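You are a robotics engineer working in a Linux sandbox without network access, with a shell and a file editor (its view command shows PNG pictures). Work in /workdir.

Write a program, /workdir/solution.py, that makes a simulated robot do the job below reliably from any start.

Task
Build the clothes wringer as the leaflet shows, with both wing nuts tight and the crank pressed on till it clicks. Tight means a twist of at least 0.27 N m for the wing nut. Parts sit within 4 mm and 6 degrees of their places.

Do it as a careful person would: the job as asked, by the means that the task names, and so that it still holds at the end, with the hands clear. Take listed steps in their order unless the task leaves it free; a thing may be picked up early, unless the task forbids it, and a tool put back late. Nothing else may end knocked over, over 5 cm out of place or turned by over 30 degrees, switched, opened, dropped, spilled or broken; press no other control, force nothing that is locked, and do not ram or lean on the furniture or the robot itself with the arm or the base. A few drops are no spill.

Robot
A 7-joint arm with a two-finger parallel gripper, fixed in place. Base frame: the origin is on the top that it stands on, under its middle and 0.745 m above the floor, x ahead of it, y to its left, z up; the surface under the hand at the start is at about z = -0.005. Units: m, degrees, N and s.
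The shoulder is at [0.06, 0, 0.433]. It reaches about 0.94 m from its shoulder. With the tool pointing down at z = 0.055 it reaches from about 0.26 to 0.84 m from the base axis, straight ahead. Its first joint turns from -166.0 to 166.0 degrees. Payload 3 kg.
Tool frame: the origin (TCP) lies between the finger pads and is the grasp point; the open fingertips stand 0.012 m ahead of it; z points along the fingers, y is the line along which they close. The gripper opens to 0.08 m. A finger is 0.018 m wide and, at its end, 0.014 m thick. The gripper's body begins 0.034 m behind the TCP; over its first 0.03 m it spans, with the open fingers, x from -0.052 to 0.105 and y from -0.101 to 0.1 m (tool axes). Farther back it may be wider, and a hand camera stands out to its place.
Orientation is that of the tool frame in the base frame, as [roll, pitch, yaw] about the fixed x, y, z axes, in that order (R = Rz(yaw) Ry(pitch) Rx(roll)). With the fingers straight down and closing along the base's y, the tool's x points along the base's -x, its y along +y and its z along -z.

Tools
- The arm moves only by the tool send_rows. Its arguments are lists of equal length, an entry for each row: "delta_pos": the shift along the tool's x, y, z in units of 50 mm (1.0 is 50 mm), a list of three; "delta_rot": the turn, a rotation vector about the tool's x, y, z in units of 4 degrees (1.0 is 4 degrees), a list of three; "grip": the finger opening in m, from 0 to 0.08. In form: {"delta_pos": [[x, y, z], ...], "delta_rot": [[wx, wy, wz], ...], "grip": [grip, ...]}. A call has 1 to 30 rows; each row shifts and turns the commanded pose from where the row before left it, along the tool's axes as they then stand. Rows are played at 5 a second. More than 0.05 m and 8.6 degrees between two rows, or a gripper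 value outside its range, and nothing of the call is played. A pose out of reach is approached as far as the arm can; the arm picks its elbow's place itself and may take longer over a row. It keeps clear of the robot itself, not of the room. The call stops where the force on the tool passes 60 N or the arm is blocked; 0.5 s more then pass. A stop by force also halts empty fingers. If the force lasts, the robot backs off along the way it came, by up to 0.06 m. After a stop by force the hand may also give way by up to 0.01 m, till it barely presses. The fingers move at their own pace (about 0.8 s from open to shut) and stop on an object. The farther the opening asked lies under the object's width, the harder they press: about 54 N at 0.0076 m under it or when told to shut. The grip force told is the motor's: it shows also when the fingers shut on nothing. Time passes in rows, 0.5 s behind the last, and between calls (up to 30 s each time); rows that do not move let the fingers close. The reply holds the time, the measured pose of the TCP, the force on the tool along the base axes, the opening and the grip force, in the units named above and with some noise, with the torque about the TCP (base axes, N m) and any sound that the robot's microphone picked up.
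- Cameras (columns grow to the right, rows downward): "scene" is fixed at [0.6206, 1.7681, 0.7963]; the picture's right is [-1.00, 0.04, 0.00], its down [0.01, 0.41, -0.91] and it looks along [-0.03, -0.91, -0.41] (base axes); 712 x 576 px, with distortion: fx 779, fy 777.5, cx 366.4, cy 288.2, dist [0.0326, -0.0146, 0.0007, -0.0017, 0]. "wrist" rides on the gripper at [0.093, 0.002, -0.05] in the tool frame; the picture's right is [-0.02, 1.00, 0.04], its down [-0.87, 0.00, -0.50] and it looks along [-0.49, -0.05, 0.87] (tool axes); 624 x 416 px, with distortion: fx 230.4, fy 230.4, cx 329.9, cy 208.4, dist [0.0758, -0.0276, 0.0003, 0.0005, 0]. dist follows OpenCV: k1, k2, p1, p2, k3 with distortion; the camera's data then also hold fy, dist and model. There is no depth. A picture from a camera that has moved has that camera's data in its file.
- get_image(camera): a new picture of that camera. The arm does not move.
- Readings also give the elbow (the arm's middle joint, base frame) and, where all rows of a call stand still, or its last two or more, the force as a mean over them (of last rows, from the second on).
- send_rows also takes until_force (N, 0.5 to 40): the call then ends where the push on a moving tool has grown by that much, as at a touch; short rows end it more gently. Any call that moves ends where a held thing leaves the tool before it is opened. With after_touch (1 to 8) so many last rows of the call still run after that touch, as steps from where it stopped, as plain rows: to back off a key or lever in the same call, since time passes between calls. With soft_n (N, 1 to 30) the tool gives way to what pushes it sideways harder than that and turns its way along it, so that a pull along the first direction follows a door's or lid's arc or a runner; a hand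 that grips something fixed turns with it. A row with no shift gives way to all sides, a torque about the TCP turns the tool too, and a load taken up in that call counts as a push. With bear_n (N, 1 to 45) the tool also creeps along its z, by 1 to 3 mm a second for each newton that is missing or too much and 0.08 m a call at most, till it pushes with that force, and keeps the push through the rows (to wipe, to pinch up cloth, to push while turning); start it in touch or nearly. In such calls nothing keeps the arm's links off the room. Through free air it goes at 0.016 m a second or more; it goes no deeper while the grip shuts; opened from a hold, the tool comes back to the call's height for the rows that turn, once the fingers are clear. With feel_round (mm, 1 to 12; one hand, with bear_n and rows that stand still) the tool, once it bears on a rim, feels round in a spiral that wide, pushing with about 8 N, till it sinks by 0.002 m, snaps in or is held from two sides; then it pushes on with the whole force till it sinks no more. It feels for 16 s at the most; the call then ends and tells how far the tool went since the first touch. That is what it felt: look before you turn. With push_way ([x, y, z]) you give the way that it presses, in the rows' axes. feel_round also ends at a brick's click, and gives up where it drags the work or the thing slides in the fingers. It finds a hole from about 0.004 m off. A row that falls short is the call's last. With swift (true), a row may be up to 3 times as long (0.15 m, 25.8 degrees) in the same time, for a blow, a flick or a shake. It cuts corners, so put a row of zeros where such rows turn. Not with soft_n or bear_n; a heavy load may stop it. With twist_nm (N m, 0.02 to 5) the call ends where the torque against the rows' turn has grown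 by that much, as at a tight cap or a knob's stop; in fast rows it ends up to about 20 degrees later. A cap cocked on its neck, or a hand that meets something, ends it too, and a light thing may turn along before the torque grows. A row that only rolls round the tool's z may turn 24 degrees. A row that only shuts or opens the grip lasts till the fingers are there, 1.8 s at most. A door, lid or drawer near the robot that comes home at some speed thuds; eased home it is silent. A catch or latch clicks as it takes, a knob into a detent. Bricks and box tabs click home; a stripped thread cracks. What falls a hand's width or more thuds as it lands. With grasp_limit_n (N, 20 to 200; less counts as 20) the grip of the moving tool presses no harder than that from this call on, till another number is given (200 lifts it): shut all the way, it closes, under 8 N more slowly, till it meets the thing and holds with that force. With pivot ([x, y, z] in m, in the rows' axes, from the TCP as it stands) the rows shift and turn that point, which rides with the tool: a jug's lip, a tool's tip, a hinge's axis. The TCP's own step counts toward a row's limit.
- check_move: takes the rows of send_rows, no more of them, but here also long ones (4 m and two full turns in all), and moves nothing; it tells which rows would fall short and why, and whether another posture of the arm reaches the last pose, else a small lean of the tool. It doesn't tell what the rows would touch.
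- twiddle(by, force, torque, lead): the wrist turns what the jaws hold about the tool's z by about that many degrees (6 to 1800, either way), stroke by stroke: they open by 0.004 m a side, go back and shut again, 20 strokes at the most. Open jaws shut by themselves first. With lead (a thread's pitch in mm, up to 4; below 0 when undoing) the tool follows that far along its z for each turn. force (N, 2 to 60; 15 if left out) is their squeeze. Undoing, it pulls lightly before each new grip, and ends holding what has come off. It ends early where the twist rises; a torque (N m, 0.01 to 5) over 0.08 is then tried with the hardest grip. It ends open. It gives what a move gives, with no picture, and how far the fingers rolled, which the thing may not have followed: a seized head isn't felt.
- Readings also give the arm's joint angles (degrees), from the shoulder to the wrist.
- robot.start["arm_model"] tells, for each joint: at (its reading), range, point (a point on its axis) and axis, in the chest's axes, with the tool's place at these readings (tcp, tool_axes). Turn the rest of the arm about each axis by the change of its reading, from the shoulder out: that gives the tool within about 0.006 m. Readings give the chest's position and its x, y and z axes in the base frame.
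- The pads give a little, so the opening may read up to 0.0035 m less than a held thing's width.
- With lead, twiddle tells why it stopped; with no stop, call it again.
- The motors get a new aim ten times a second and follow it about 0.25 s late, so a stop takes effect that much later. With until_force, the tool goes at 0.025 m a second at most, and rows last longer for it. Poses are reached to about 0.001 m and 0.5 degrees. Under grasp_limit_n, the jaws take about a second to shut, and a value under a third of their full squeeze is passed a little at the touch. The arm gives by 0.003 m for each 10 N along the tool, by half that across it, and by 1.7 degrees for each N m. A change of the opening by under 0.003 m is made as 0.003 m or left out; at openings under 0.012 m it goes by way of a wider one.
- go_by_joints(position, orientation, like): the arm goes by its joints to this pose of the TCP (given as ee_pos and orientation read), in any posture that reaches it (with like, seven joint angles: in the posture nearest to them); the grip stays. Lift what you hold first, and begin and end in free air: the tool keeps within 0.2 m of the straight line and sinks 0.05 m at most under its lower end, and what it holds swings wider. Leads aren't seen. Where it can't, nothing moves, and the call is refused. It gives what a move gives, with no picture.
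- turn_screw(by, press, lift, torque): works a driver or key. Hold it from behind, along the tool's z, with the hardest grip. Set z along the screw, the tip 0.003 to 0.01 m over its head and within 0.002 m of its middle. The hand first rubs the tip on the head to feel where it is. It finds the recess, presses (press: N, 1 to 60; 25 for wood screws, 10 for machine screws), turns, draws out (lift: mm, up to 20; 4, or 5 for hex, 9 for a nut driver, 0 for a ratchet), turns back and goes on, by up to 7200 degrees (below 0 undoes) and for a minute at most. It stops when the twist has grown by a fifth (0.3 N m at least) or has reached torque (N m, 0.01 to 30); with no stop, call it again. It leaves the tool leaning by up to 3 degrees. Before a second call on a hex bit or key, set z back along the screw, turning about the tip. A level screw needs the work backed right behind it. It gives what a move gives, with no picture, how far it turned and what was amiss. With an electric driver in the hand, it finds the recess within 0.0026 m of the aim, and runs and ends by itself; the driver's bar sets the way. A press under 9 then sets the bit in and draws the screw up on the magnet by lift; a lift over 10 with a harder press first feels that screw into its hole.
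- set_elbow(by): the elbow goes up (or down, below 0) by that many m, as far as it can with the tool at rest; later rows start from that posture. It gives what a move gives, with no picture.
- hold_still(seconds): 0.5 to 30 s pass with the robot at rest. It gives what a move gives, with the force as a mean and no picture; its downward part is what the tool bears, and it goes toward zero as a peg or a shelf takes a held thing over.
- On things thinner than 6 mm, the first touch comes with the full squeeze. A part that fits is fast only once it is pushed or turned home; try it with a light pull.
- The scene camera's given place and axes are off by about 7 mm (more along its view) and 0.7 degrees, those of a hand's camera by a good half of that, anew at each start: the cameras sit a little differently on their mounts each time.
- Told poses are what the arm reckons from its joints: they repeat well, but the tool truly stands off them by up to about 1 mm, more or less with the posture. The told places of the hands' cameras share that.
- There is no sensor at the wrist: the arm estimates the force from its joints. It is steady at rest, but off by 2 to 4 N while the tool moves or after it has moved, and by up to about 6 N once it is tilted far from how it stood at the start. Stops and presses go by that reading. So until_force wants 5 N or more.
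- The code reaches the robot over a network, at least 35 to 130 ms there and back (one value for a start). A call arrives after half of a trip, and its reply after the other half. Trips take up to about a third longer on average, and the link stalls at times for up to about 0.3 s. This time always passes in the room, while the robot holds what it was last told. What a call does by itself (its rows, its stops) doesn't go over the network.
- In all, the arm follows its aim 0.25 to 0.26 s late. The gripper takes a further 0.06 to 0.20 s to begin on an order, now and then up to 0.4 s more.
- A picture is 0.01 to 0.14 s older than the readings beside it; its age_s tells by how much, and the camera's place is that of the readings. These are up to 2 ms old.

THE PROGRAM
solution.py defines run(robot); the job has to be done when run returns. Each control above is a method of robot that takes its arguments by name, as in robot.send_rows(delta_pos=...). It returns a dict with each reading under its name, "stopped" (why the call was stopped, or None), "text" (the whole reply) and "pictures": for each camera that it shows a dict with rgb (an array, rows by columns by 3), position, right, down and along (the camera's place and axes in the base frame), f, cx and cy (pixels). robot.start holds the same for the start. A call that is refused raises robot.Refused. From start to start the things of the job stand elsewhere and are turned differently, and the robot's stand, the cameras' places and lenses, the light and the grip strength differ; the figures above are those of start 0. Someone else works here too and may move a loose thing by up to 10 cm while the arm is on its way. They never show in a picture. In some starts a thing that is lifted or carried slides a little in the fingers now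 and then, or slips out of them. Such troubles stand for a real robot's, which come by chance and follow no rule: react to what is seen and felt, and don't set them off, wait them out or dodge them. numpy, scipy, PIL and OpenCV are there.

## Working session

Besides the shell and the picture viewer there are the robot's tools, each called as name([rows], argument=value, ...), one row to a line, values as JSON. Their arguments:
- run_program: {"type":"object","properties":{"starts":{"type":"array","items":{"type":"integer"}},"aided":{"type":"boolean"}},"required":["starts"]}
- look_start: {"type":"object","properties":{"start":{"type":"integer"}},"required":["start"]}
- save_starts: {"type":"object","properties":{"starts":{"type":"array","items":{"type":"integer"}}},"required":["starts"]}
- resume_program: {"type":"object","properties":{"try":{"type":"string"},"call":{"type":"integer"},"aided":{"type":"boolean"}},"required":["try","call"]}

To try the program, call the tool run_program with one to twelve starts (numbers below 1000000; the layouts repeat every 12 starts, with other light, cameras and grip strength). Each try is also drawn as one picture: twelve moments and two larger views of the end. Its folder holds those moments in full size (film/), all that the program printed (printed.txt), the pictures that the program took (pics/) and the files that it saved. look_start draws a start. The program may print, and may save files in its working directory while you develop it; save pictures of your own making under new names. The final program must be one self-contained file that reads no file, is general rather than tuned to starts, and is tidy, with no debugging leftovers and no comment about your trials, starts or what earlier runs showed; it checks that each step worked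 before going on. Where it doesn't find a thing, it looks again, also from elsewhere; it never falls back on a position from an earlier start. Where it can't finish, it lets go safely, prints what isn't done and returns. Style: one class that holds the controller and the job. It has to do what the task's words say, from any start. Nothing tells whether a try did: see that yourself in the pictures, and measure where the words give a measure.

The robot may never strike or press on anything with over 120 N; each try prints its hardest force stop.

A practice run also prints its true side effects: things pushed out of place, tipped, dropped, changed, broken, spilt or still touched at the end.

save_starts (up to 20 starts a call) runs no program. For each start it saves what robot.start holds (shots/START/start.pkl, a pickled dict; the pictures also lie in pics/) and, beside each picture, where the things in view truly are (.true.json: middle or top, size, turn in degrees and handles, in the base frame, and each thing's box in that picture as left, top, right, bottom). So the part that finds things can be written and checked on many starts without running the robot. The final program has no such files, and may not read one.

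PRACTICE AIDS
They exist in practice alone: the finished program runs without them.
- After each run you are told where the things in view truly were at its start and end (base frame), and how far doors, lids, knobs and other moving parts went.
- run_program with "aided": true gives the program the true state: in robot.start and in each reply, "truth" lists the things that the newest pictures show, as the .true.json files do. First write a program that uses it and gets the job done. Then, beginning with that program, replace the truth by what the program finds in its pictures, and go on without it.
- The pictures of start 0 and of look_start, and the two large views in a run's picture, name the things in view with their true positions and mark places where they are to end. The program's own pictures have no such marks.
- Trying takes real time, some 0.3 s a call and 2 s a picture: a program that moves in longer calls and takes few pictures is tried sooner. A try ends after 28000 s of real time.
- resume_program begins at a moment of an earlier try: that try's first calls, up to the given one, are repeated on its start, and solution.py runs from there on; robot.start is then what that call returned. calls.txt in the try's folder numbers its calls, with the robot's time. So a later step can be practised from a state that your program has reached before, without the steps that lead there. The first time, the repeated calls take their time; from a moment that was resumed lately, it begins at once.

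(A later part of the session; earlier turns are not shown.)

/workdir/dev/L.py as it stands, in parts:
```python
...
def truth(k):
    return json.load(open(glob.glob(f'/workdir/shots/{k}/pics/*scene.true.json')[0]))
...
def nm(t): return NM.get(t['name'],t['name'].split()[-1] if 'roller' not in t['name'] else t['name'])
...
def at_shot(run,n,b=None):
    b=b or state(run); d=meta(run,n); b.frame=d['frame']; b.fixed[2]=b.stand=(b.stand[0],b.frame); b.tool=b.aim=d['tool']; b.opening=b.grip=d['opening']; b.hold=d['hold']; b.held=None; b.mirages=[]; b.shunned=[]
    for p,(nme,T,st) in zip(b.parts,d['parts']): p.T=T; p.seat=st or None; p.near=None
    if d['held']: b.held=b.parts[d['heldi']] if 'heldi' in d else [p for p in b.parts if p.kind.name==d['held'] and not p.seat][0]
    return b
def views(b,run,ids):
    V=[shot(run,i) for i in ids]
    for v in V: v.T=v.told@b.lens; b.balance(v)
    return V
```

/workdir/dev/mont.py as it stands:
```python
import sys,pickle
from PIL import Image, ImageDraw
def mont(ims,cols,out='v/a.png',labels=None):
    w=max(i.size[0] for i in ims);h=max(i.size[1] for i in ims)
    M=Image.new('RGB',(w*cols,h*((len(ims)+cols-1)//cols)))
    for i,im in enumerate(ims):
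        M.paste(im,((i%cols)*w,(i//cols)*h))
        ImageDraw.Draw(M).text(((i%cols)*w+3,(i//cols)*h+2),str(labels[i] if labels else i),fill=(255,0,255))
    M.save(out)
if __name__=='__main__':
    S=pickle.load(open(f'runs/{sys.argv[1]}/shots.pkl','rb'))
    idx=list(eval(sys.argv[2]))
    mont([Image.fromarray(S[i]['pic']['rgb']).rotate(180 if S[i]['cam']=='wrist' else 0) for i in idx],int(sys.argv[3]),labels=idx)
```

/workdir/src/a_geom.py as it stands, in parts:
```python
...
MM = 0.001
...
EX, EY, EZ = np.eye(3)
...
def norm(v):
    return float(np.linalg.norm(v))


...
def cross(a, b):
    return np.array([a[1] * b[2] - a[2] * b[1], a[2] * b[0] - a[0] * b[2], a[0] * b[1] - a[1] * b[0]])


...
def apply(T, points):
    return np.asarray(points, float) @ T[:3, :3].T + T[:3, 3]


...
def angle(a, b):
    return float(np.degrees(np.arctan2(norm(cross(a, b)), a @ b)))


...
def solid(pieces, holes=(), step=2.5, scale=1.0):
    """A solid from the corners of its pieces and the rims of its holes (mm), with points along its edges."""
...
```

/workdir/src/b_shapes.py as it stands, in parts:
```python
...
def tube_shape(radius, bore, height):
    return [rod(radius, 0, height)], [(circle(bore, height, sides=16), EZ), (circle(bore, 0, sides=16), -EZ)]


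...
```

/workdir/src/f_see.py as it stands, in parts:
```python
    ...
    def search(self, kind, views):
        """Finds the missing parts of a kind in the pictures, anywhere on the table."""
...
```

```bash
cd /workdir; cat > dev/t.py <<'E'
from L import *
print([(k,nm(t),t['tilt']) for k in range(12) for t in truth(k)['things'] if t.get('tilt',0)>20 and 'roller' not in t['name'] and nm(t)!='crank'])
def spring(sc,rings):
    p,h=tube_shape(7.1,4.9,20.7); s=solid(p,h,step=2,scale=sc)
    if rings:
        a=np.arange(0,2*np.pi*len(rings),2*np.pi/12.3); out=np.c_[np.cos(a),np.sin(a),0*a]; z=np.linspace(2,18.7,len(a))
        s.points=np.vstack([s.points,(out*7.1+z[:,None]*EZ)*sc*MM]); s.along=np.vstack([s.along,np.cross(EZ,out)]); s.left=np.vstack([s.left,out]); s.right=np.vstack([s.right,out]); s.smooth=np.r_[s.smooth,np.zeros(len(a),bool)]
    return s
for rings in ((),range(5),range(10),range(16)):
    line=[]
    for r,ids,c in (('019_start5',[65,66,67,68],[.312,.373,.003]),('019_start5',[82,83],[.312,.373,.003]),('019_start5',range(69,82),[.312,.373,.003]),('019_start5',[46,47],[.305,.45,.007]),('019_start5',[52,53],[.333,.408,.007]),('019_start5',range(1,15),[.333,.408,.007]),('019_start9',range(1,15),[.151,.484,.02]),('019_start0',range(1,15),[.303,.425,.015])):
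        b=at_shot(r,max(15,ids[0])); V=views(b,r,ids); kd=b.kinds['spring']; kd.solid=spring(b.scale,rings)
        for p in b.parts:
            if p.kind is kd and not p.seat: p.T=None
        b.search(kd,V); f=[(round(float(m),2),round(norm(apply(T,kd.solid.middle)-c)/MM,1),round(angle(T[:3,2],EZ))) for m,T in b.found]
        line.append(str(f[:2 if len(ids)<14 else 3]).replace(' ',''))
    print(len(rings),*line)
E
python dev/t.py
```

```text
[(0, 'block', 26), (1, 'guide', 90), (2, 'fork', 90), (7, 'fork', 90), (11, 'block', 25)]
0 [(0.43,0.8,90),(0.36,257.0,86)] [(0.3,1.9,90)] [(0.48,5.3,77),(0.38,727.3,82)] [(0.63,0.4,0),(0.5,50.2,0)] [(0.59,0.4,0),(0.49,248.1,19)] [(0.66,50.9,0),(0.62,0.7,0),(0.28,340.7,59)] [(0.64,0.8,0),(0.63,31.4,0),(0.39,751.5,68)] [(0.56,58.9,0),(0.55,0.5,0),(0.51,806.2,119)]
5 [(0.43,0.9,90),(0.37,258.7,34)] [(0.34,20.0,83)] [(0.53,1.0,90),(0.34,729.2,83)] [(0.58,6.1,10),(0.45,50.1,0)] [(0.58,3.4,7),(0.52,244.3,20)] [(0.58,50.8,0),(0.57,0.7,0),(0.31,139.9,12)] [(0.61,0.8,0),(0.57,31.5,0),(0.47,754.8,69)] [(0.52,58.8,0),(0.51,0.6,0),(0.43,806.0,117)]
10 [(0.4,0.8,90),(0.26,249.0,15)] [(0.45,0.8,90)] [(0.51,1.0,90),(0.39,694.3,76)] [(0.55,6.1,9),(0.4,50.1,0)] [(0.56,251.8,21),(0.55,246.5,19)] [(0.56,50.9,0),(0.53,0.8,0),(0.25,805.6,85)] [(0.6,0.9,0),(0.55,31.5,0),(0.46,751.5,68)] [(0.52,0.7,0),(0.48,58.8,0),(0.38,808.4,115)]
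16 [(0.4,0.9,90),(0.22,169.4,168)] [(0.4,16.0,85)] [(0.49,1.0,90),(0.29,632.2,29)] [(0.52,7.0,10),(0.38,50.0,0)] [(0.58,248.2,21),(0.51,252.1,21)] [(0.53,50.8,0),(0.51,0.8,0),(0.2,805.2,90)] [(0.58,0.9,0),(0.53,31.6,0),(0.48,747.5,73)] [(0.5,0.8,0),(0.46,58.8,0),(0.33,794.5,104)]
```

```bash
cd /workdir && ls && wc -l src/*.py dev/*.py && cat mk.sh && cat src/a_geom.py src/b_shapes.py
```

```text
dev
mk.sh
pics
runs
shots
solution.py
src
start0
v
   189 src/a_geom.py
   125 src/b_shapes.py
   140 src/b_tkinds.py
   223 src/c_vision.py
    85 src/d_find.py
   136 src/e_arm.py
   230 src/f_see.py
   250 src/g_plan.py
   326 src/h_act.py
   103 dev/L.py
    89 dev/base.py
    54 dev/cal.py
    12 dev/d_bar.py
    21 dev/d_frame.py
    13 dev/d_hand.py
    16 dev/d_mat.py
    31 dev/d_pad.py
    64 dev/d_parts.py
    14 dev/d_ped.py
    60 dev/devlib.py
    52 dev/dims.py
     7 dev/e1.py
    17 dev/e2.py
     7 dev/ed.py
    12 dev/ld.py
    13 dev/mont.py
    15 dev/run_main.py
    21 dev/run_x.py
    17 dev/t.py
    18 dev/t_cal.py
    33 dev/t_cal2.py
    10 dev/t_find.py
    12 dev/t_find0.py
    21 dev/t_plan.py
     5 dev/t_stat.py
     8 dev/tiles.py
  2449 total
#!/bin/bash
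# mk.sh [run file] [resume state]
cd /workdir; cat src/*.py dev/devlib.py dev/${1:-run_main}.py > solution.py; [ -n "$2" ] && ls /workdir/runs/$2/states/$(printf %04d $3).pkl > dev/resume.txt; python -c "import ast;ast.parse(open('solution.py').read())"
"""Builds the hand clothes wringer from its kit, step by step as its leaflet shows."""
from types import SimpleNamespace as Record

import cv2
import numpy as np
from scipy import ndimage
from scipy.sparse import csr_matrix
from scipy.sparse.csgraph import dijkstra
from scipy.spatial import ConvexHull
from scipy.spatial.transform import Rotation

MM = 0.001
LET_GO = 5 * MM  # how much wider than a part the fingers open to let it go
FREE_AIR = 14 * MM  # the room that the hand keeps when it moves quickly
EX, EY, EZ = np.eye(3)
LEVEL = (np.eye(3), (20, 20, 0.1, 0.02, 0.02, 20))  # the freedom of a thing that slides on a level top


# ---------------------------------------------------------------- poses

def unit(v):
    v = np.asarray(v, float)
    return v / (np.sqrt((v * v).sum(-1, keepdims=True)) + 1e-12)


def norm(v):
    return float(np.linalg.norm(v))


def dot(a, b):
    return (a * b).sum(-1)


def cross(a, b):
    return np.array([a[1] * b[2] - a[2] * b[1], a[2] * b[0] - a[0] * b[2], a[0] * b[1] - a[1] * b[0]])


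def rotation(vector):
    return cv2.Rodrigues(np.array(vector, float))[0]


def rotvec(matrix):
    return Rotation.from_matrix(matrix[:3, :3]).as_rotvec()


def pose(axes, place):
    T = np.eye(4)
    T[:3, :3], T[:3, 3] = axes, place
    return T


def shift(vector):
    return pose(np.eye(3), vector)


def raised(T, height):
    return shift(EZ * height) @ T


def at_mm(x, y, z):
    return shift(np.array([x, y, z]) * MM)


def turn(axis, degrees):
    return pose(rotation(unit(axis) * np.radians(degrees)), 0)


def inverse(T):
    return pose(T[:3, :3].T, -T[:3, 3] @ T[:3, :3])


def apply(T, points):
    return np.asarray(points, float) @ T[:3, :3].T + T[:3, 3]


def about(point, T):
    """The turn T, made about a point instead of the origin."""
    return shift(point) @ T @ shift(-np.asarray(point))


def angle(a, b):
    return float(np.degrees(np.arctan2(norm(cross(a, b)), a @ b)))


def turn_between(A, B):
    return float(np.degrees(np.arccos(np.clip((np.sum(A[:3, :3] * B[:3, :3]) - 1) / 2, -1, 1))))


def rounded(T):
    """A pose as finely as the robot keeps it, so that rows add up without drift."""
    return pose(T[:3, :3], T[:3, 3].round(4))


def swing(a, b):
    """The shortest turn that takes direction a to direction b."""
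    axis = cross(a, b)
    return turn(axis if norm(axis) > 1e-9 else cross(a, EX + EY / 3), angle(a, b))


# ---------------------------------------------------------------- solids: unions of convex pieces

def box(x0, x1, y0, y1, z0, z1):
    return np.array([[x, y, z] for x in (x0, x1) for y in (y0, y1) for z in (z0, z1)], float)


def circle(radius, z, x=0.0, y=0.0, sides=20):
    a = (np.arange(sides) + 0.5) * 2 * np.pi / sides
    r = radius * (1 + 2.5 / sides ** 2)
    return np.c_[x + r * np.cos(a), y + r * np.sin(a), np.full(sides, float(z))]


def rod(radius, z0, z1, x=0.0, y=0.0, sides=20):
    return np.vstack([circle(radius, z, x, y, sides) for z in (z0, z1)])


def solid(pieces, holes=(), step=2.5, scale=1.0):
    """A solid from the corners of its pieces and the rims of its holes (mm), with points along its edges."""
    planes, edges, count = [], [], 0
    for corners in pieces:
        hull = ConvexHull(corners)
        faces = hull.equations
        planes.append(faces[np.unique(faces.round(4) + 0.0, axis=0, return_index=True)[1]])
        for f, (triangle, beside) in enumerate(zip(hull.simplices + count, hull.neighbors)):
            for k, g in enumerate(beside):
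                if f < g and faces[f, :3] @ faces[g, :3] < 0.9999:
                    edges.append((triangle[k - 1], triangle[k - 2], faces[f, :3], faces[g, :3], False))
        count += len(corners)
    for rim, normal in holes:
        edges += [(count + k, count + (k + 1) % len(rim), normal, normal, True) for k in range(len(rim))]
        count += len(rim)
    corners = np.vstack(list(pieces) + [rim for rim, _ in holes])
    first, second, left, right, drawn = (np.array(column) for column in zip(*edges))
    counts = np.maximum(1, np.round(np.linalg.norm(corners[second] - corners[first], axis=1) / step)).astype(int)
    edge = np.repeat(np.arange(len(edges)), counts)
    share = np.concatenate([(np.arange(n) + 0.5) / n for n in counts])[:, None]
    size = scale * MM
    a, b = corners[first[edge]] * size, corners[second[edge]] * size
    points, along, left, right = a + (b - a) * share, unit(b - a), left[edge], right[edge]
    s = Record(planes=np.vstack(planes) * [1, 1, 1, size], corners=np.vstack(pieces) * size,
               pieces=[p * size for p in pieces], starts=np.cumsum([0] + [len(p) for p in planes[:-1]]))
    s.middle, s.half = (s.corners.min(0) + s.corners.max(0)) / 2, np.ptp(s.corners, axis=0) / 2
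    s.radius = np.linalg.norm(s.corners - s.middle, axis=1).max()
    filled = sum(distance(s, points + 0.2 * MM * (np.cos(t) * left + np.sin(t) * np.cross(along, left))) < 0
                 for t in (np.arange(16) + 0.5) * np.pi / 8)
    smooth = (np.sum(left * right, 1) > 0.85) & ~drawn[edge]
    keep = drawn[edge] | np.where(smooth, filled <= 8, (filled != 8) & (filled < 15))
    s.points, s.along, s.left, s.right, s.smooth = (v[keep] for v in (points, along, left, right, smooth))
    s.src = (first[edge][keep], second[edge][keep], share[keep])  # DEV
    return s


def distance(s, points):
    """Signed distance of points from a solid, a little short of the truth near its edges."""
    heights = s.planes[:, :3] @ points.T + s.planes[:, 3:]
    return np.min([h.max(0) for h in np.split(heights, s.starts[1:])], axis=0)


def gap(a, b, limit):
    """The distance between two (solid, pose) pairs, where it is under the limit."""
    least = limit
    for (s, S), (t, T) in ((a, b), (b, a)):
        relative = inverse(S) @ T
        if np.any(np.abs(apply(relative, t.middle) - s.middle) > s.half + t.radius + limit):
            return limit
        points = apply(relative, t.points)
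        points = points[np.all(np.abs(points - s.middle) < s.half + limit, axis=1)]
        if len(points):
            least = min(least, distance(s, points).min())
    return least


def hidden(s, points, eye, slack=0.3 * MM):
    """Which of the points the solid hides from the eye (all in the solid's axes)."""
    planes = s.planes.astype(np.float32)
    near = planes[:, :3] @ points.T.astype(np.float32) + (planes[:, 3:] + np.float32(slack))
    far = (planes[:, :3] @ eye + planes[:, 3] + slack).astype(np.float32)[:, None]
    crossing = near / (near - far + np.float32(1e-12))
    enter = np.where(near > 0, np.where(far > 0, 2, crossing), 0)
    leave = np.where((far > 0) & (near <= 0), crossing, 1)
    cuts = s.starts[1:]
    return np.any([a.max(0) < b.min(0) for a, b in zip(np.split(enter, cuts), np.split(leave, cuts))], axis=0)


def edges_seen(s, eye):
    """Indices of the edge points of a solid that show from the eye (in the solid's axes)."""
    sight = eye - s.points
    left, right = np.sum(sight * s.left, 1) > 0, np.sum(sight * s.right, 1) > 0
    index = np.flatnonzero(np.where(s.smooth, left ^ right, left | right))
    return index[~hidden(s, s.points[index], eye)]


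# ---------------------------------------------------------------- the kit (mm, at the nominal size)
# The frame's axes: x runs to the crank end, y to the back, z up from the board that it stands on.

SIDES = (1, -1)
POST_X, POST_TOP, SILL_TOP = 103.15, 139.3, 41.0
STUD_Y, STUD_TOP = 21.0, 167.2
PIN_X, PIN_Y, PIN_FOOT, PIN_TOP = 66.9, -52.35, 64.45, 91.9
ROLLER_RADIUS, SHAFT_RADIUS, DRIVE_END = 19.15, 4.7, 137.5
BAR_THICK = 11.4
BOARD_TOP, BOARD_X, BOARD_Y = -0.5, (-409.0, 409.0), (-218.2, 94.2)
TABLE_TOP = -10.0


def frame_shape():
    pieces = [box(-125.6, 125.6, -71.3, 42.7, 3, 10.2)]
    for s in SIDES:
        pieces += [box(s * 95.95, s * 110.3, t * 14.65, t * 27.2, 10.2, POST_TOP) for t in SIDES]
        pieces += [box(s * 95.95, s * 110.3, -14.65, 14.65, 10.2, SILL_TOP),
                   rod(3.7, POST_TOP, STUD_TOP, s * POST_X, -s * STUD_Y, 12),
                   rod(6.1, 10.2, PIN_FOOT, s * PIN_X, PIN_Y, 12), rod(3.5, PIN_FOOT, PIN_TOP, s * PIN_X, PIN_Y, 12)]
    return pieces, []


def rests_shape():
    """The battens, chocks and pegs on the kit's board."""
    spots = [(-357.7, 9.7, 28.4, 4.9), (-357.7, -133.1, 28.4, 4.9), (109.6, -176.6, 4.7, 20.7), (195.5, -176.6, 4.7, 20.7),
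             (193.6, -109.8, 5.5, 9.4), (381.4, -95.7, 3.7, 13.3), (381.4, -171.7, 3.7, 13.3)]
    spots += [(x + s * 21, y, 5, 7) for x in (-195, -273) for y in (-3.5, -120) for s in SIDES]
    return ([box(x - a, x + a, y - b, y + b, BOARD_TOP, 7.4) for x, y, a, b in spots]
            + [rod(3.7, BOARD_TOP, 10.5, 381.4, y, 12) for y in (54, -19.4)]), []


def pan_shape():
    walls = [box(-91.3, 91.3, s * 24.3, s * 26.8, 0, 20.8) for s in SIDES]
    ends = [box(s * 88.8, s * 91.3, -24.3, 24.3, 0, 20.8) for s in SIDES]
    return walls + ends + [box(-88.8, 88.8, -24.3, 24.3, 0, 2.9)], []


def flanges(height):
    return [box(t * 8.37, t * 11.8, s * 13.65, s * 19.8, 0, height) for s in SIDES for t in SIDES]


def fork_shape():
    prongs = [box(-11.8, 11.8, s * 5.42, s * 13.65, 0, 60.3) for s in SIDES]
    return prongs + flanges(60.3) + [box(-11.8, 11.8, -5.42, 5.42, 0, 12)], []


def roller_shape(end):
    return [rod(ROLLER_RADIUS, -88.2, 88.2, sides=28), rod(SHAFT_RADIUS, 88.2, end, sides=12),
            rod(SHAFT_RADIUS, -118.2, -88.2, sides=12)], []


def block_shape():
    return [box(-11.8, 11.8, -13.65, 13.65, 0, 14.3), rod(3.6, 14.3, 23, sides=12)] + flanges(14.3), []


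def tube_shape(radius, bore, height):
    return [rod(radius, 0, height)], [(circle(bore, height, sides=16), EZ), (circle(bore, 0, sides=16), -EZ)]


def bar_shape():
    holes = [(circle(4.0, z, s * POST_X, -s * STUD_Y, 12), n) for s in SIDES for z, n in ((BAR_THICK, EZ), (0, -EZ))]
    handle = np.vstack([box(-46.5, 46.5, -8.1, 8.1, BAR_THICK, 26.5), box(-44.5, 44.5, -6.1, 6.1, 28.4, 28.5)])
    return [box(-120.5, 120.5, -27.6, 27.6, 0, BAR_THICK), handle], holes


def nut_shape():
    wing = [(6.86, 2.54), (16.82, 8.75), (18.87, 19.9), (11.72, 20.66), (6.86, 12.05)]
    hub, holes = tube_shape(7.46, 4.1, 12.54)
    return hub + [np.array([[s * x, y, z] for x, z in wing for y in (-1.45, 1.45)]) for s in SIDES], holes


def shelf_shape():
    holes = [(circle(4.2, z, s * PIN_X, 0, 12), n) for s in SIDES for z, n in ((8.4, EZ), (0, -EZ))]
    return [box(-87.9, 87.9, -17.15, 17.15, 0, 8.4)], holes


def crank_shape():
    return ([rod(9.7, 0, 18.9), box(6, 44, -6.1, 6.1, 8.6, 18.9), rod(8.37, 18.9, 63.8, 37)],
            [(circle(5, 0, sides=12), -EZ)])


def finger_shape():
    """A shut finger in tool axes: the tip with its pad, the slanted shank and the root."""
    return [box(-8.7, 8.7, 0, 14.5, -6, 12), box(-10.5, 10.5, 12, 26.4, -36, -23),
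            np.vstack([box(-8.7, 8.7, 8, 15.5, -6.1, -6), box(-10.5, 10.5, 19, 26.4, -23, -22.9)])], []


def palm_shape(camera_place):
    """The rest of the hand in tool axes: body, the box on its back, the camera with its stalk, and the flange."""
    body = np.vstack([box(-17, 17, -97, 97, -35, -34), box(-20.5, 20.5, -103, 101, -44, -40),
                      box(-26, 26, -103, 101, -108, -100)])
    camera = np.vstack([apply(shift(place) @ turn(EY, -34), box(-13, 13, -14, 14, -23, 1))
                        for place in ([88, 0, -50], camera_place / MM)])
    stalk = np.vstack([box(28, 29, -5, 5, -102, -90), box(90, 91, -5, 5, -72, -60)])
    return [body, box(-52, -26, -16, 16, -84, -46), camera, stalk, rod(46, -250, -98, sides=10),
            box(-36, 36, -100, 100, -148, -106)], []


def wrist_shape():
    """The wrist joint and the end of the forearm, which runs along z."""
    return [np.vstack([circle(radius, z, sides=8) for radius, z in ((66, -130), (66, 28), (34, 64))])], []


def robot_shape():
    """The robot's plinth, with the room that the arm keeps from it, and its trunk, in the base frame."""
    plinth = np.vstack([rod(30, -20, 135, s * 152, t * 152, 12) for s in SIDES for t in SIDES])
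    return [plinth, rod(115, 107, 520, 30, 0, 10)], []


def backdrop_shape():
    """The room that the leaflet and the laundry tub take behind the board, in the frame's axes."""
    leaflet = np.vstack([box(-350, 175, 112, 400, -20, -10), box(-350, 175, 260, 400, 269, 270)])
    return [leaflet, box(-750, -330, 105, 400, -20, 110)], []


def pad_marks(opening):
    """Points and directions along the sharp edges of the black finger pads, in tool axes."""
    lines = np.array([[(-8.3, 1.5, -6.0), (-8.3, 7, -6.0)], [(-7, 8.35, -6.0), (7, 8.35, -6.0)],
                      [(8.3, 9.66, -4), (8.3, 9.66, 6)], [(6.7, 2, 10.67), (6.7, 8.5, 10.67)],
                      [(-8.3, 0.07, -5), (-8.3, 0.07, 1)]]) * MM + EY * opening / 2
    lines = np.vstack([lines, lines * [1, -1, 1]])
    return np.vstack([np.linspace(a, b, 8) for a, b in lines]), np.repeat(unit(lines[:, 1] - lines[:, 0]), 8, 0)
```

```bash
cd /workdir && cat src/b_tkinds.py
```

```text
def kit(scale, palm):
    """The kinds of part. rests: which way is down, in the part's axes, and the turn after which it looks the same."""
    upright, on_side, still = (-EZ, 180), (EX, 180), (-EZ, 1)
    table = {
        "pan": (1, "blue", pan_shape(), [upright]),
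        "top roller": (1, "red", roller_shape(118.2), [on_side]),
        "bar": (1, "brown", bar_shape(), [upright]),
        "drive roller": (1, "pale", roller_shape(DRIVE_END), [(EX, 360)]),
        "shelf": (1, "pale", shelf_shape(), [upright]),
        "fork": (2, "red", fork_shape(), [upright, (EX, 360), (EY, 360), (EZ, 180)]),
        "guide": (2, "yellow", tube_shape(10.43, 3.9, 22.8), [still, on_side]),
        "nut": (2, "yellow", nut_shape(), [upright] + [(unit([x, 1, 0]), 360) for x in (0, 0.33, -0.33)]),
        "crank": (1, "black and brown", crank_shape(), [(unit([0.21, 0, -1]), 360), (EY, 360), (-EY, 360)]),
        "block": (2, "black", block_shape(), [upright, (EX, 360), (EY, 360)]),
        "washer": (2, "steel", tube_shape(10.6, 3.9, 3.0), [still]),
        "spring": (2, "steel", tube_shape(7.1, 4.9, 20.7), [still, on_side])}
    kinds = {}
    for name, (count, colour, shape, rests) in table.items():
        large = np.ptp(np.vstack(shape[0]), axis=0).max() > 100
        s = solid(*shape, step=4 if large else 2, scale=scale)
        kinds[name] = Record(name=name, count=count, colour=colour, rests=rests, large=large, tube=rests[0] is still, solid=s,
                             grasps=[g for g in grasps(name, scale) if gap((palm, g.G), (s, np.eye(4)), MM) >= MM])
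    thin = kinds["washer"].solid
    thin.left = thin.right = np.sign(thin.points - thin.middle) * EZ
    return kinds


def grasps(name, scale):
    """The ways to hold a kind of part: the tool's pose in the part's axes, the width between the pads and a cost."""
    found = []

    def add(centre, closing, approach, width, depths, pitches, cost=0.0, roll=0.0, fits=True, grounded=False):
        axes = np.array([cross(closing, approach), closing, approach]).T
        for rank, depth in enumerate(depths):
            for pitch in pitches:
                G = pose(axes, np.array(centre) * scale * MM) @ turn(EX, roll) @ turn(EY, pitch) @ at_mm(0, 0, -depth)
                found.append(Record(G=G, width=width * scale * MM, cost=cost + 0.4 * rank, fits=fits, firm=True,
                                    grounded=grounded))

    steep, slanted = (0, 8, -8, 16, -16, 24, -24, 31, -31), (38, -38, 45, -45, 52, -52, 60, -60)
    across = (75, -75, 90, -90, 110, -110)
    if name == "pan":
        for x in (0, 16, -16, 24, -24, 32, -32):
            add((x, 0, 13), EY, -EZ, 53.6, [4], steep[:5], abs(x) / 50)
    elif "roller" in name:
        for z in (0, 14, -14, 26, -26):
            for side in SIDES:
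                add((0, 0, z), side * EY, EX, 2 * ROLLER_RADIUS, [3], steep, abs(z) / 50)
    elif name == "fork":
        for y in (0, 11, -11):
            add((0, y, 54), EX, -EZ, 23.6, [4, 7], steep, abs(y) / 40)
        add((0, 0, 48), EX, -EZ, 23.6, [4], slanted, 0.5)
        add((0, 0, 48), EY, -EZ, 39.6, [4, 6], slanted, 1)
        for closing, width in ((EX, 23.6), (EY, 39.6)):
            add((0, 0, 30), closing, -EZ, width, [5], across, 1, fits=False)
            add((0, 0, 12), closing, -EZ, width, [4], (128, -128, 135, -135, 142, -142, 180), 1, fits=False)
    elif name == "block":
        for y in (0, 6, -6, 11, -11):
            add((0, y, 9), EX, -EZ, 23.6, [5, 8], steep if y else steep + slanted, abs(y) / 40)
        add((0, 0, 8), EY, -EZ, 39.6, [5, 7], steep + slanted, 3)
        for closing, width in ((EX, 23.6), (EY, 39.6)):
            add((0, 0, 7), closing, -EZ, width, [6], across + (135, -135, 160, -160), 1, fits=False)
    elif name in ("spring", "guide"):
        width, depths = (15, [4, 7, 10, 12]) if name == "spring" else (20.9, [3, 7.5, 10])
        add((0, 0, 14), EY, -EZ, width, depths, steep + slanted)
        add((0, 0, 11), EY, -EZ, width, [7], across[:4], 1, fits=False)
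        add((0, 0, 11), EZ, EX, 20.7 if name == "spring" else 22.8, [7], steep[:1], 3, fits=False)
    elif name == "washer":
        add((0, 0, 1.5), EY, -EZ, 21.2, [8, 9.5, 11], steep[:3])
    elif name == "bar":
        for x in (0, 18, -18, 34, -34):
            for roll in (0, 10, -10, 20, -20, 30, -30):
                add((x, 0, 22), EY, -EZ, 16.2 + abs(roll) / 10, [5.5, 9], steep[:1] + steep[3:],
                    abs(x) / 25 + abs(roll) / 4, roll, fits=not roll)
    elif name == "nut":
        add((0, 0, 8), EY, -EZ, 14.9, [6], steep[:5])
        add((0, 0, 19), EX, -EZ, 37.7, [2], steep[:5], 1)
        for side in (0, 0.3, -0.3):
            tips = unit([1, side, 0])
            for down in (cross(EZ, tips), cross(tips, EZ)):
                for lean in np.radians([38, 45, 52]):
                    approach = down * np.cos(lean) - EZ * np.sin(lean)
                    corner = 8.7 * (down * np.sin(lean) + EZ * np.cos(lean))
                    for way in SIDES:
                        add(EZ * 17.5 + down * 7.46 - (down * 2 + corner) / scale, way * tips, approach, 37.7 - 3 * abs(side),
                            [12], [0], 1, fits=False, grounded=True)
                for way in SIDES:
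                    add((0, 0, 7.6), way * EZ, down, 15.3, [6.5, 8.5], (0, 16, -16), 2, fits=False)
    elif name == "shelf":
        for x in (0, 20, -20, 36, -36):
            for roll in (14, -14, 0):
                add((x, 0, 4.2), EY, -EZ, 35.3 if roll else 34.3, [9.5], steep[:5], abs(x) / 25, roll)
    elif name == "crank":
        for side in SIDES:
            add((0, 0, 12), side * EY, -EZ, 19.4, [3, 6], (24, 31, 38, 45, 52, -24, -31, -38, -45, -52))
            for closing in (EX, EY):
                add((37, 0, 50), side * closing, -EZ, 16.7, [4, 8], (0, 16, -16) + slanted + across, 1, fits=False)
            for up in SIDES:
                add((3, 0, 9.45), side * EZ, up * EY, 18.9, [4], (0, 16, -16), 2, fits=False)
    return found


def pinches(s, T):
    """Ways to pinch a part from above however it lies, deepest first. It may turn between the pads."""
    points, found = apply(T, s.points), []
    for heading in range(0, 360, 15):
        for aside in (0, 5, -5):
            over = shift(points.mean(0)) @ turn(EZ, heading) @ turn(EY, 180) @ at_mm(aside, 0, 0)
            x, y, _ = apply(inverse(over), points).T
            low, high = (end(y[np.abs(x) < 10 * MM]) for end in (np.min, np.max))
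            found += [Record(G=inverse(T) @ over @ shift(EY * (low + high) / 2) @ turn(EY, pitch) @ at_mm(0, 0, -depth),
                             width=high - low, cost=(depth / 7) ** 3 + abs(aside) / 5, fits=False, firm=False,
                             grounded=False)
                      for pitch in (0, 20, -20, 38, -38) for depth in (5, 7.5, 10, 12.5) if high - low < 0.066]
    return sorted(found, key=lambda grasp: grasp.cost)


def lookalikes(kind, T):
    """The poses in which a part looks as it does at T; a round one that lies is turned with its x about down."""
    if not kind.tube and "roller" not in kind.name:
        return [T] if kind.name == "crank" else [T, T @ turn(EZ, 180)]
    flip = about(kind.solid.middle, turn(EX, 180))
    if abs(T[2, 2]) > 0.7:
        return [(T if T[2, 2] > 0 else T @ flip) @ turn(EZ, a) for a in range(0, 360, 15)]
    T = T @ turn(EZ, np.degrees(np.arctan2(-T[2, 1], -T[2, 0])))
    return [P @ turn(EZ, a) for P in [T, T @ flip][:1 if kind.name == "drive roller" else 2] for a in (0, 10, -10, 20, -20)]


def unspun(kind, T, like):
    """The pose T, but for a round part without the turn about its own axis that sets it apart from the other pose."""
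    if not kind.tube and "roller" not in kind.name:
        return T
    return pose(swing(like[:3, 2], T[:3, 2])[:3, :3] @ like[:3, :3], T[:3, 3])


def backward(T):
    """The way up that keeps to the plane of the pads, for the tool at T."""
    return unit(EZ - T[:3, 1] * T[2, 1])
```

```bash
cd /workdir && cat src/c_vision.py src/d_find.py
```

```text
# ---------------------------------------------------------------- pictures

def make_view(picture):
    """A picture with its camera: T takes camera axes to the base frame."""
    u, _, vt = np.linalg.svd(np.array([picture[k] for k in ("right", "down", "along")], float).T)
    K = np.diag([picture["f"], picture.get("fy", picture["f"]), 1.0])
    K[:2, 2] = picture["cx"] - 0.5, picture["cy"] - 0.5
    rgb = np.ascontiguousarray(picture["rgb"], np.uint8)
    root = np.sqrt(cv2.GaussianBlur(rgb.astype(np.float32), (0, 0), 0.6) + 12) * 20
    mix = np.float32([[0.33, 0.34, 0.33], [0.9, -0.9, 0], [0.4, 0.4, -0.8]])
    told = pose(u @ vt, picture["position"])
    return Record(rgb=rgb, tone=cv2.transform(root, mix), told=told, T=told, K=K, f=float(picture["f"]),
                  dist=np.array(picture.get("dist", np.zeros(5)), float), free=np.ones(rgb.shape[:2], bool), maps={})


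def project(view, points):
    """Pixels of points in the base frame; those out of the camera's sight fall far outside the picture."""
    c = (np.asarray(points) - view.T[:3, 3]) @ view.T[:3, :3]
    depth = np.maximum(c[..., 2], 1e-4)
    x, y = c[..., 0] / depth, c[..., 1] / depth
    r = np.minimum(x * x + y * y, 4.0)
    k1, k2, p1, p2, k3 = view.dist
    radial = 1 + r * (k1 + r * (k2 + r * k3)) + (r < 4) * 2 * (p1 * y + p2 * x)
    return np.stack([(x * radial + p2 * r) * view.K[0, 0] + view.K[0, 2],
                     (y * radial + p1 * r) * view.K[1, 1] + view.K[1, 2]], -1)


def camera_rays(view, pixels):
    flat = cv2.undistortPointsIter(np.asarray(pixels, float).reshape(-1, 1, 2), view.K, view.dist, None, None,
                                   (cv2.TERM_CRITERIA_COUNT, 20, 0)).reshape(-1, 2)
    return unit(np.c_[flat, np.ones(len(flat))])


def in_sight(view, pixels, margin=4):
    """Which pixels lie in the picture and are not covered by the hand."""
    h, w = view.free.shape
    u, v = pixels[..., 0], pixels[..., 1]
    inside = (u > margin) & (v > margin) & (u < w - 1 - margin) & (v < h - 1 - margin)
    return inside & view.free[np.clip(v + 0.5, 0, h - 1).astype(int), np.clip(u + 0.5, 0, w - 1).astype(int)]


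def sample(image, pixels):
    grid = np.clip(pixels, -9, 9999).astype(np.float32).reshape(len(pixels), -1, 2)
    values = cv2.remap(image, grid, None, cv2.INTER_LINEAR, borderMode=cv2.BORDER_REPLICATE)
    return values.reshape(pixels.shape[:-1] + image.shape[2:])


def unblocked(view, points, others):
    """Which points none of the other (solid, pose) pairs hides."""
    eye, clear = view.T[:3, 3], np.ones(len(points), bool)
    reach = np.linalg.norm(points - eye, axis=1)
    rays = (points - eye) / reach[:, None]
    for s, T in others:
        middle = apply(T, s.middle) - eye
        ahead = rays @ middle
        near = clear & (middle @ middle - ahead ** 2 < s.radius ** 2) & (ahead < reach + s.radius)
        if near.any():
            back = inverse(T)
            clear[near] = ~hidden(s, apply(back, points[near]), apply(back, eye))
    return clear


def edge_pixels(view, points, along, others=()):
    """Those of the edge points that a view shows: their places, pixels and normals in the picture."""
    pixels = project(view, points)
    tangent = project(view, points + along * MM) - pixels
    per_mm = view.f * MM / np.linalg.norm(points - view.T[:3, 3], axis=1)
    keep = in_sight(view, pixels) & (np.linalg.norm(tangent, axis=1) > 0.25 * per_mm)
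    keep[keep] = unblocked(view, points[keep], others)
    view.kept = keep  # DEV
    return points[keep], pixels[keep], unit(tangent[keep, ::-1] * [1, -1])


def outline(s, T, view, others=()):
    """The edge points of a solid at pose T that a view shows."""
    index = edges_seen(s, apply(inverse(T), view.T[:3, 3]))
    view.index = index  # DEV
    return edge_pixels(view, apply(T, s.points[index]), s.along[index] @ T[:3, :3].T, others)


def steps_across(view, pixels, normals, reach, count=3):
    """Offsets (px) and heights of the strongest steps in the picture across each edge point."""
    offsets = np.arange(-reach - 1.25, reach + 1.3, 0.5)
    line = pixels[:, None] + normals[:, None] * offsets[:, None]
    side = (normals[:, ::-1] * [-1.3, 1.3])[:, None]
    profile = sum(sample(view.tone, line + side * k) for k in (-1, 0, 1)) / 3
    slope = np.linalg.norm(profile[:, 3:] - profile[:, :-3], axis=2)
    before, here, after = slope[:, :-2], slope[:, 1:-1], slope[:, 2:]
    height = np.where((here > before) & (here >= after), here, 0)
    place = offsets[1:-4] + 0.75 + 0.25 * (after - before) / np.maximum(2 * here - before - after, 1e-3) * (height > 0)
    best = np.argsort(-height, axis=1)[:, :count]
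    return np.take_along_axis(place, best, 1), np.take_along_axis(height, best, 1)


def edge_terms(view, points, pixels, normals, sigma, faint=12.0):
    """For each edge point: the picture's steps near it, how far to trust them, and its pixels of shift per metre."""
    place, height = steps_across(view, pixels, normals, np.ceil(2.2 * sigma + 0.5))
    moved = project(view, points[:, None] + np.eye(3) * 1e-5) - pixels[:, None]
    return Record(points=points, place=place, trust=height ** 2 / (height ** 2 + faint ** 2),
                  gain=np.einsum("nij,nj->ni", moved, normals) / 1e-5)


def match_steps(place, trust, moved, sigma):
    """Softly assigns edge points to steps: weight and offset for each point."""
    w = trust * np.exp(-0.5 * ((place - moved[:, None]) / sigma) ** 2)
    total = w.sum(1)
    return total / (total + 0.25), (w * place).sum(1) / (total + 1e-9)


def edge_maps(view, spread):
    """For eight directions, how much like an edge the picture is at or near each pixel (0 to 255)."""
    if spread not in view.maps:
        gx, gy = (cv2.Sobel(view.tone, -1, dx, 1 - dx, scale=1 / 8) for dx in (1, 0))
        a, b = (cv2.GaussianBlur(cv2.transform(m, np.ones((1, 3))), (0, 0), 0.6) for m in (gx * gx - gy * gy, 2 * gx * gy))
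        power = cv2.magnitude(a, b) + 1e-3
        crest = power / (power + 4.5 ** 2) * np.sqrt(power / cv2.dilate(power, np.ones((3, 3))))
        disc = cv2.getStructuringElement(cv2.MORPH_ELLIPSE, (2 * spread + 1,) * 2)
        maps = []
        for t in np.arange(8, dtype=np.float32) * np.float32(np.pi / 4):
            m = cv2.convertScaleAbs(crest * np.maximum((a * np.cos(t) + b * np.sin(t)) / power, 0) ** 2, alpha=255)
            maps.append(cv2.GaussianBlur(cv2.dilate(m, disc), (0, 0), 0.7 * spread) if spread else m)
        view.maps[spread] = np.array(maps)
    return view.maps[spread]


def edge_response(view, pixels, normals, spread):
    direction = np.round(np.arctan2(normals[:, 1], normals[:, 0]) * 8 / np.pi).astype(int) % 8
    h, w = view.free.shape
    u, v = (np.clip(pixels[..., k] + 0.5, 0, n - 1).astype(int) for k, n in enumerate((w, h)))
    return edge_maps(view, spread).ravel()[(direction * h + v) * w + u] / 255


def support(s, T, views, others=()):
    """The share of the solid's visible edges that the pictures bear out."""
    found = [edge_response(view, *outline(s, T, view, others)[1:], 0) for view in views]
    return float(np.concatenate(found).sum() / (sum(map(len, found)) + 0.05 * len(s.points)))


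def best_shift(s, T, views, shifts, spread, others=(), most=60):
    """Tries the pose at each of the shifts; gives the best score and pose."""
    total, count = np.zeros(len(shifts)), 6
    for view in views:
        points, pixels, normals = outline(s, T, view, others)
        few = np.linspace(0, len(points) - 1, min(most, len(points))).astype(int)
        slopes = (project(view, points[few, None] + np.eye(3) * MM) - pixels[few, None]) / MM
        moved = (shifts @ slopes.transpose(1, 0, 2).reshape(3, -1)).reshape(len(shifts), -1, 2)
        total += edge_response(view, pixels[few] + moved, normals[few], spread).sum(1)
        count += len(few)
    best = int(np.argmax(total))
    return total[best] / count, shift(shifts[best]) @ T


def grid(reach, step, heights=(0.0,)):
    side = np.arange(-(reach // step), reach // step + 1) * step
    return np.array([[x, y, z] for x in side for y in side for z in heights if np.hypot(x, y) <= reach])


def refine(s, T, views, sigmas=(3, 2, 1.3, 0.9, 0.6), others=(), slack=None):
    """Moves a pose until the solid's edges lie on those in the pictures.

    slack = (axes, six spreads in mm and degrees) holds the pose near the one given, along and about those axes.
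    """
    axes, spreads = slack or (np.eye(3), (30, 30, 30, 60, 60, 60))
    root = np.kron(np.eye(2), axes[:3, :3].T) / (np.array(spreads) * np.repeat([MM, np.pi / 180], 3))[:, None]
    hold, gone = root.T @ root, np.zeros(6)
    for sigma in sigmas:
        middle = apply(T, s.middle)
        terms = [edge_terms(view, *seen, sigma) for view in views if len((seen := outline(s, T, view, others))[0])]
        if not terms:
            break
        J = np.vstack([np.c_[e.gain, np.cross(e.points - middle, e.gain)] for e in terms])
        place, trust = np.vstack([e.place for e in terms]), np.vstack([e.trust for e in terms])
        x = np.zeros(6)
        for _ in range(5):
            weight, offset = match_steps(place, trust, J @ x, sigma)
            x = np.linalg.solve((J.T * weight) @ J + hold, J.T @ (weight * offset) - hold @ gone)
        T = shift(x[:3]) @ about(middle, pose(rotation(x[3:]), 0)) @ T
        gone += x
    return T


def silhouette(view, s, T, grow=0):
    """The pixels that a solid at pose T covers."""
    mask = np.zeros(view.free.shape, np.uint8)
    for piece in s.pieces:
        corners = apply(T, piece)
        if np.all((corners - view.T[:3, 3]) @ view.T[:3, 2] > 5 * MM):
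            rim = cv2.convexHull(np.round(project(view, corners) * 8).astype(np.int32))
            cv2.fillConvexPoly(mask, rim, 1, shift=3)
            if grow:
                cv2.polylines(mask, [rim], True, 1, 2 * grow, shift=3)
    return mask > 0


def covered(view, things):
    """The pixels that any of the (solid, pose) pairs covers."""
    key = b"".join(T.tobytes() for _, T in things)
    if view.maps.get("things") != key:
        view.maps.update(things=key, covered=np.any([silhouette(view, s, T, 2) for s, T in things], axis=0))
    return view.maps["covered"]


def above(value, low, high):
    return np.clip((value - low) / (high - low), 0, 1)


def colour_map(view, colour):
    """How much each pixel looks like the colour (0 to 1), judged against the grey of the kit's board."""
    if colour not in view.maps:
        r, g, b = np.moveaxis(np.log(cv2.GaussianBlur(view.rgb.astype(np.float32), (0, 0), 0.8) + 8) - view.grey, 2, 0)
        red, yellow = r - g, g - b
        plain = above(np.abs(red) + np.abs(yellow), 0.4, 0.25)
        black, brown = above(g, -0.45, -0.85) * plain, above(red, 0.1, 0.18) * above(red + yellow, 0.24, 0.36)
        slope = cv2.magnitude(*(cv2.Sobel(view.tone[..., 0], -1, dx, 1 - dx) for dx in (1, 0)))
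        busy = above(cv2.medianBlur(cv2.convertScaleAbs(slope, alpha=2.5), 11).astype(np.float32), 30, 130)
        found = {"blue": above(red + yellow, -0.15, -0.35), "red": above(red, 0.28, 0.42),
                 "brown": brown * above(red, 0.6, 0.45), "pale": above(g, 0.1, 0.3) * view.board,
                 "yellow": above(yellow - red, 0.15, 0.4), "black": black, "black and brown": np.maximum(black, brown),
                 "steel": busy * plain * above(g, -1.2, -0.6)}[colour]
        view.maps[colour] = (found * 255).astype(np.uint8)
    return view.maps[colour]


def calibrate(views, frame, scale, lens, sigmas):
    """Fits the frame's pose, the kit's size and the true seat of the hand's camera to the frame and the pads."""
    spreads = np.r_[[20 * MM] * 3, np.radians([0.02, 0.02, 10]), [3 * MM] * 3, np.radians([0.25] * 3), 0.02]
    hold = np.diag(spreads ** -2.0)
    for sigma in sigmas:
        s, rows = solid(*frame_shape(), step=4, scale=scale), []
        for view in views:
            view.T = view.told @ lens
            whole = Record(**{**vars(view), "free": np.ones_like(view.free)})
            marks, along = pad_marks(view.opening)
            pads = edge_pixels(whole, apply(view.tool, marks), along @ view.tool[:3, :3].T)
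            for seen, faint, fixed in ((outline(s, frame, view), 12, 1), (pads, 30, 0)):
                if len(seen[0]):
                    e = edge_terms(view, *seen, sigma, faint)
                    arm, sight, axes = e.points - frame[:3, 3], e.points - view.T[:3, 3], view.T[:3, :3]
                    rows.append((np.c_[e.gain * fixed, np.cross(arm, e.gain) * fixed, -e.gain @ axes,
                                       -np.cross(sight, e.gain) @ axes, np.sum(arm * e.gain, 1) * fixed],
                                 e.place, e.trust))
        J, place, trust = (np.vstack(column) for column in zip(*rows))
        gone = np.r_[0, 0, 0, rotvec(swing(EZ, frame[:3, 2])), lens[:3, 3], rotvec(lens), 0]
        x = np.zeros(13)
        for _ in range(6):
            weight, offset = match_steps(place, trust, J @ x, sigma)
            weight = weight / sigma ** 2
            x = np.linalg.solve((J.T * weight) @ J + hold, J.T @ (weight * offset) - hold @ gone)
        frame = shift(x[:3]) @ about(frame[:3, 3], pose(rotation(x[3:6]), 0)) @ frame
        lens, scale = lens @ pose(rotation(x[9:12]), x[6:9]), scale * (1 + x[12])
    for view in views:
        view.T = view.told @ lens
    return frame, scale, lens


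def views_of(place, radius, views, count=5):
    """The nearest views that show most of a ball."""
    rim = place + np.array([EX, EY, -EX, -EY, 0 * EZ]) * min(radius * 0.7, 0.025)
    shown = [v for v in views if in_sight(v, project(v, rim)).sum() >= 4 and norm(v.T[:3, 3] - place) < 0.35 + 2 * radius]
    return sorted(shown, key=lambda v: norm(v.T[:3, 3] - place))[:count]


def polish(s, starts, views, others):
    """The best supported pose reached from the given ones, also by tipping the best of them this way and that."""
    def fitted(T):
        T = refine(s, T, views, (2.5, 2, 1.5, 1, 0.7), others)
        return support(s, T, views, others), T

    best = max(map(fitted, starts), key=lambda found: found[0])
    for _ in range(3):
        T = best[1]
        arms = np.ptp(s.corners, axis=0)
        tipped = [T @ about(s.middle, turn(axis, sign * min(16, 0.9 / np.delete(arms, k).max())))
                  for k, axis in enumerate(np.eye(3)) for sign in SIDES]
        other = max(map(fitted, tipped), key=lambda found: found[0])
        settled, best = other[0] < best[0] + 0.015, max(best, other, key=lambda found: found[0])
        if settled:
            break
    return best


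def resting(s, down):
    """The pose of a solid that lies over the origin with the given direction down."""
    T = swing(down, -EZ)
    return shift(-np.r_[apply(T, s.middle)[:2], apply(T, s.corners)[:, 2].min()]) @ T


def rough_poses(kind, place, views, others, reach, floors):
    """Scored poses, best first, of a part that rests near a place on one of the floors (heights)."""
    s, found = kind.solid, []
    step = 4 * MM if kind.large else 2 * MM
    shifts = grid(reach, step, floors)
    for down, period in kind.rests:
        lying = resting(s, down)
        for heading in range(0, period, 5 if kind.large else 12):
            T = shift(place * [1, 1, 0] + EZ * np.mean(floors)) @ turn(EZ, heading) @ lying
            found.append(best_shift(s, T, views, shifts - EZ * np.mean(floors), 3 if kind.large else 2, others, 40))
    return sorted(found, key=lambda f: -f[0])


def nearest_rest(kind, T):
    """The direction that would point down if the part lay in the rest that is nearest to its pose."""
    downs = [down for down, _ in kind.rests]
    if kind.tube or "roller" in kind.name:
        downs = [unit(-T[2, :3] * (np.abs(down) if down[2] else 1 - EZ)) for down in downs]
    return T[:3, :3] @ max(downs + [down * [-1, -1, 1] for down in downs], key=lambda down: -T[2, :3] @ down)
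```

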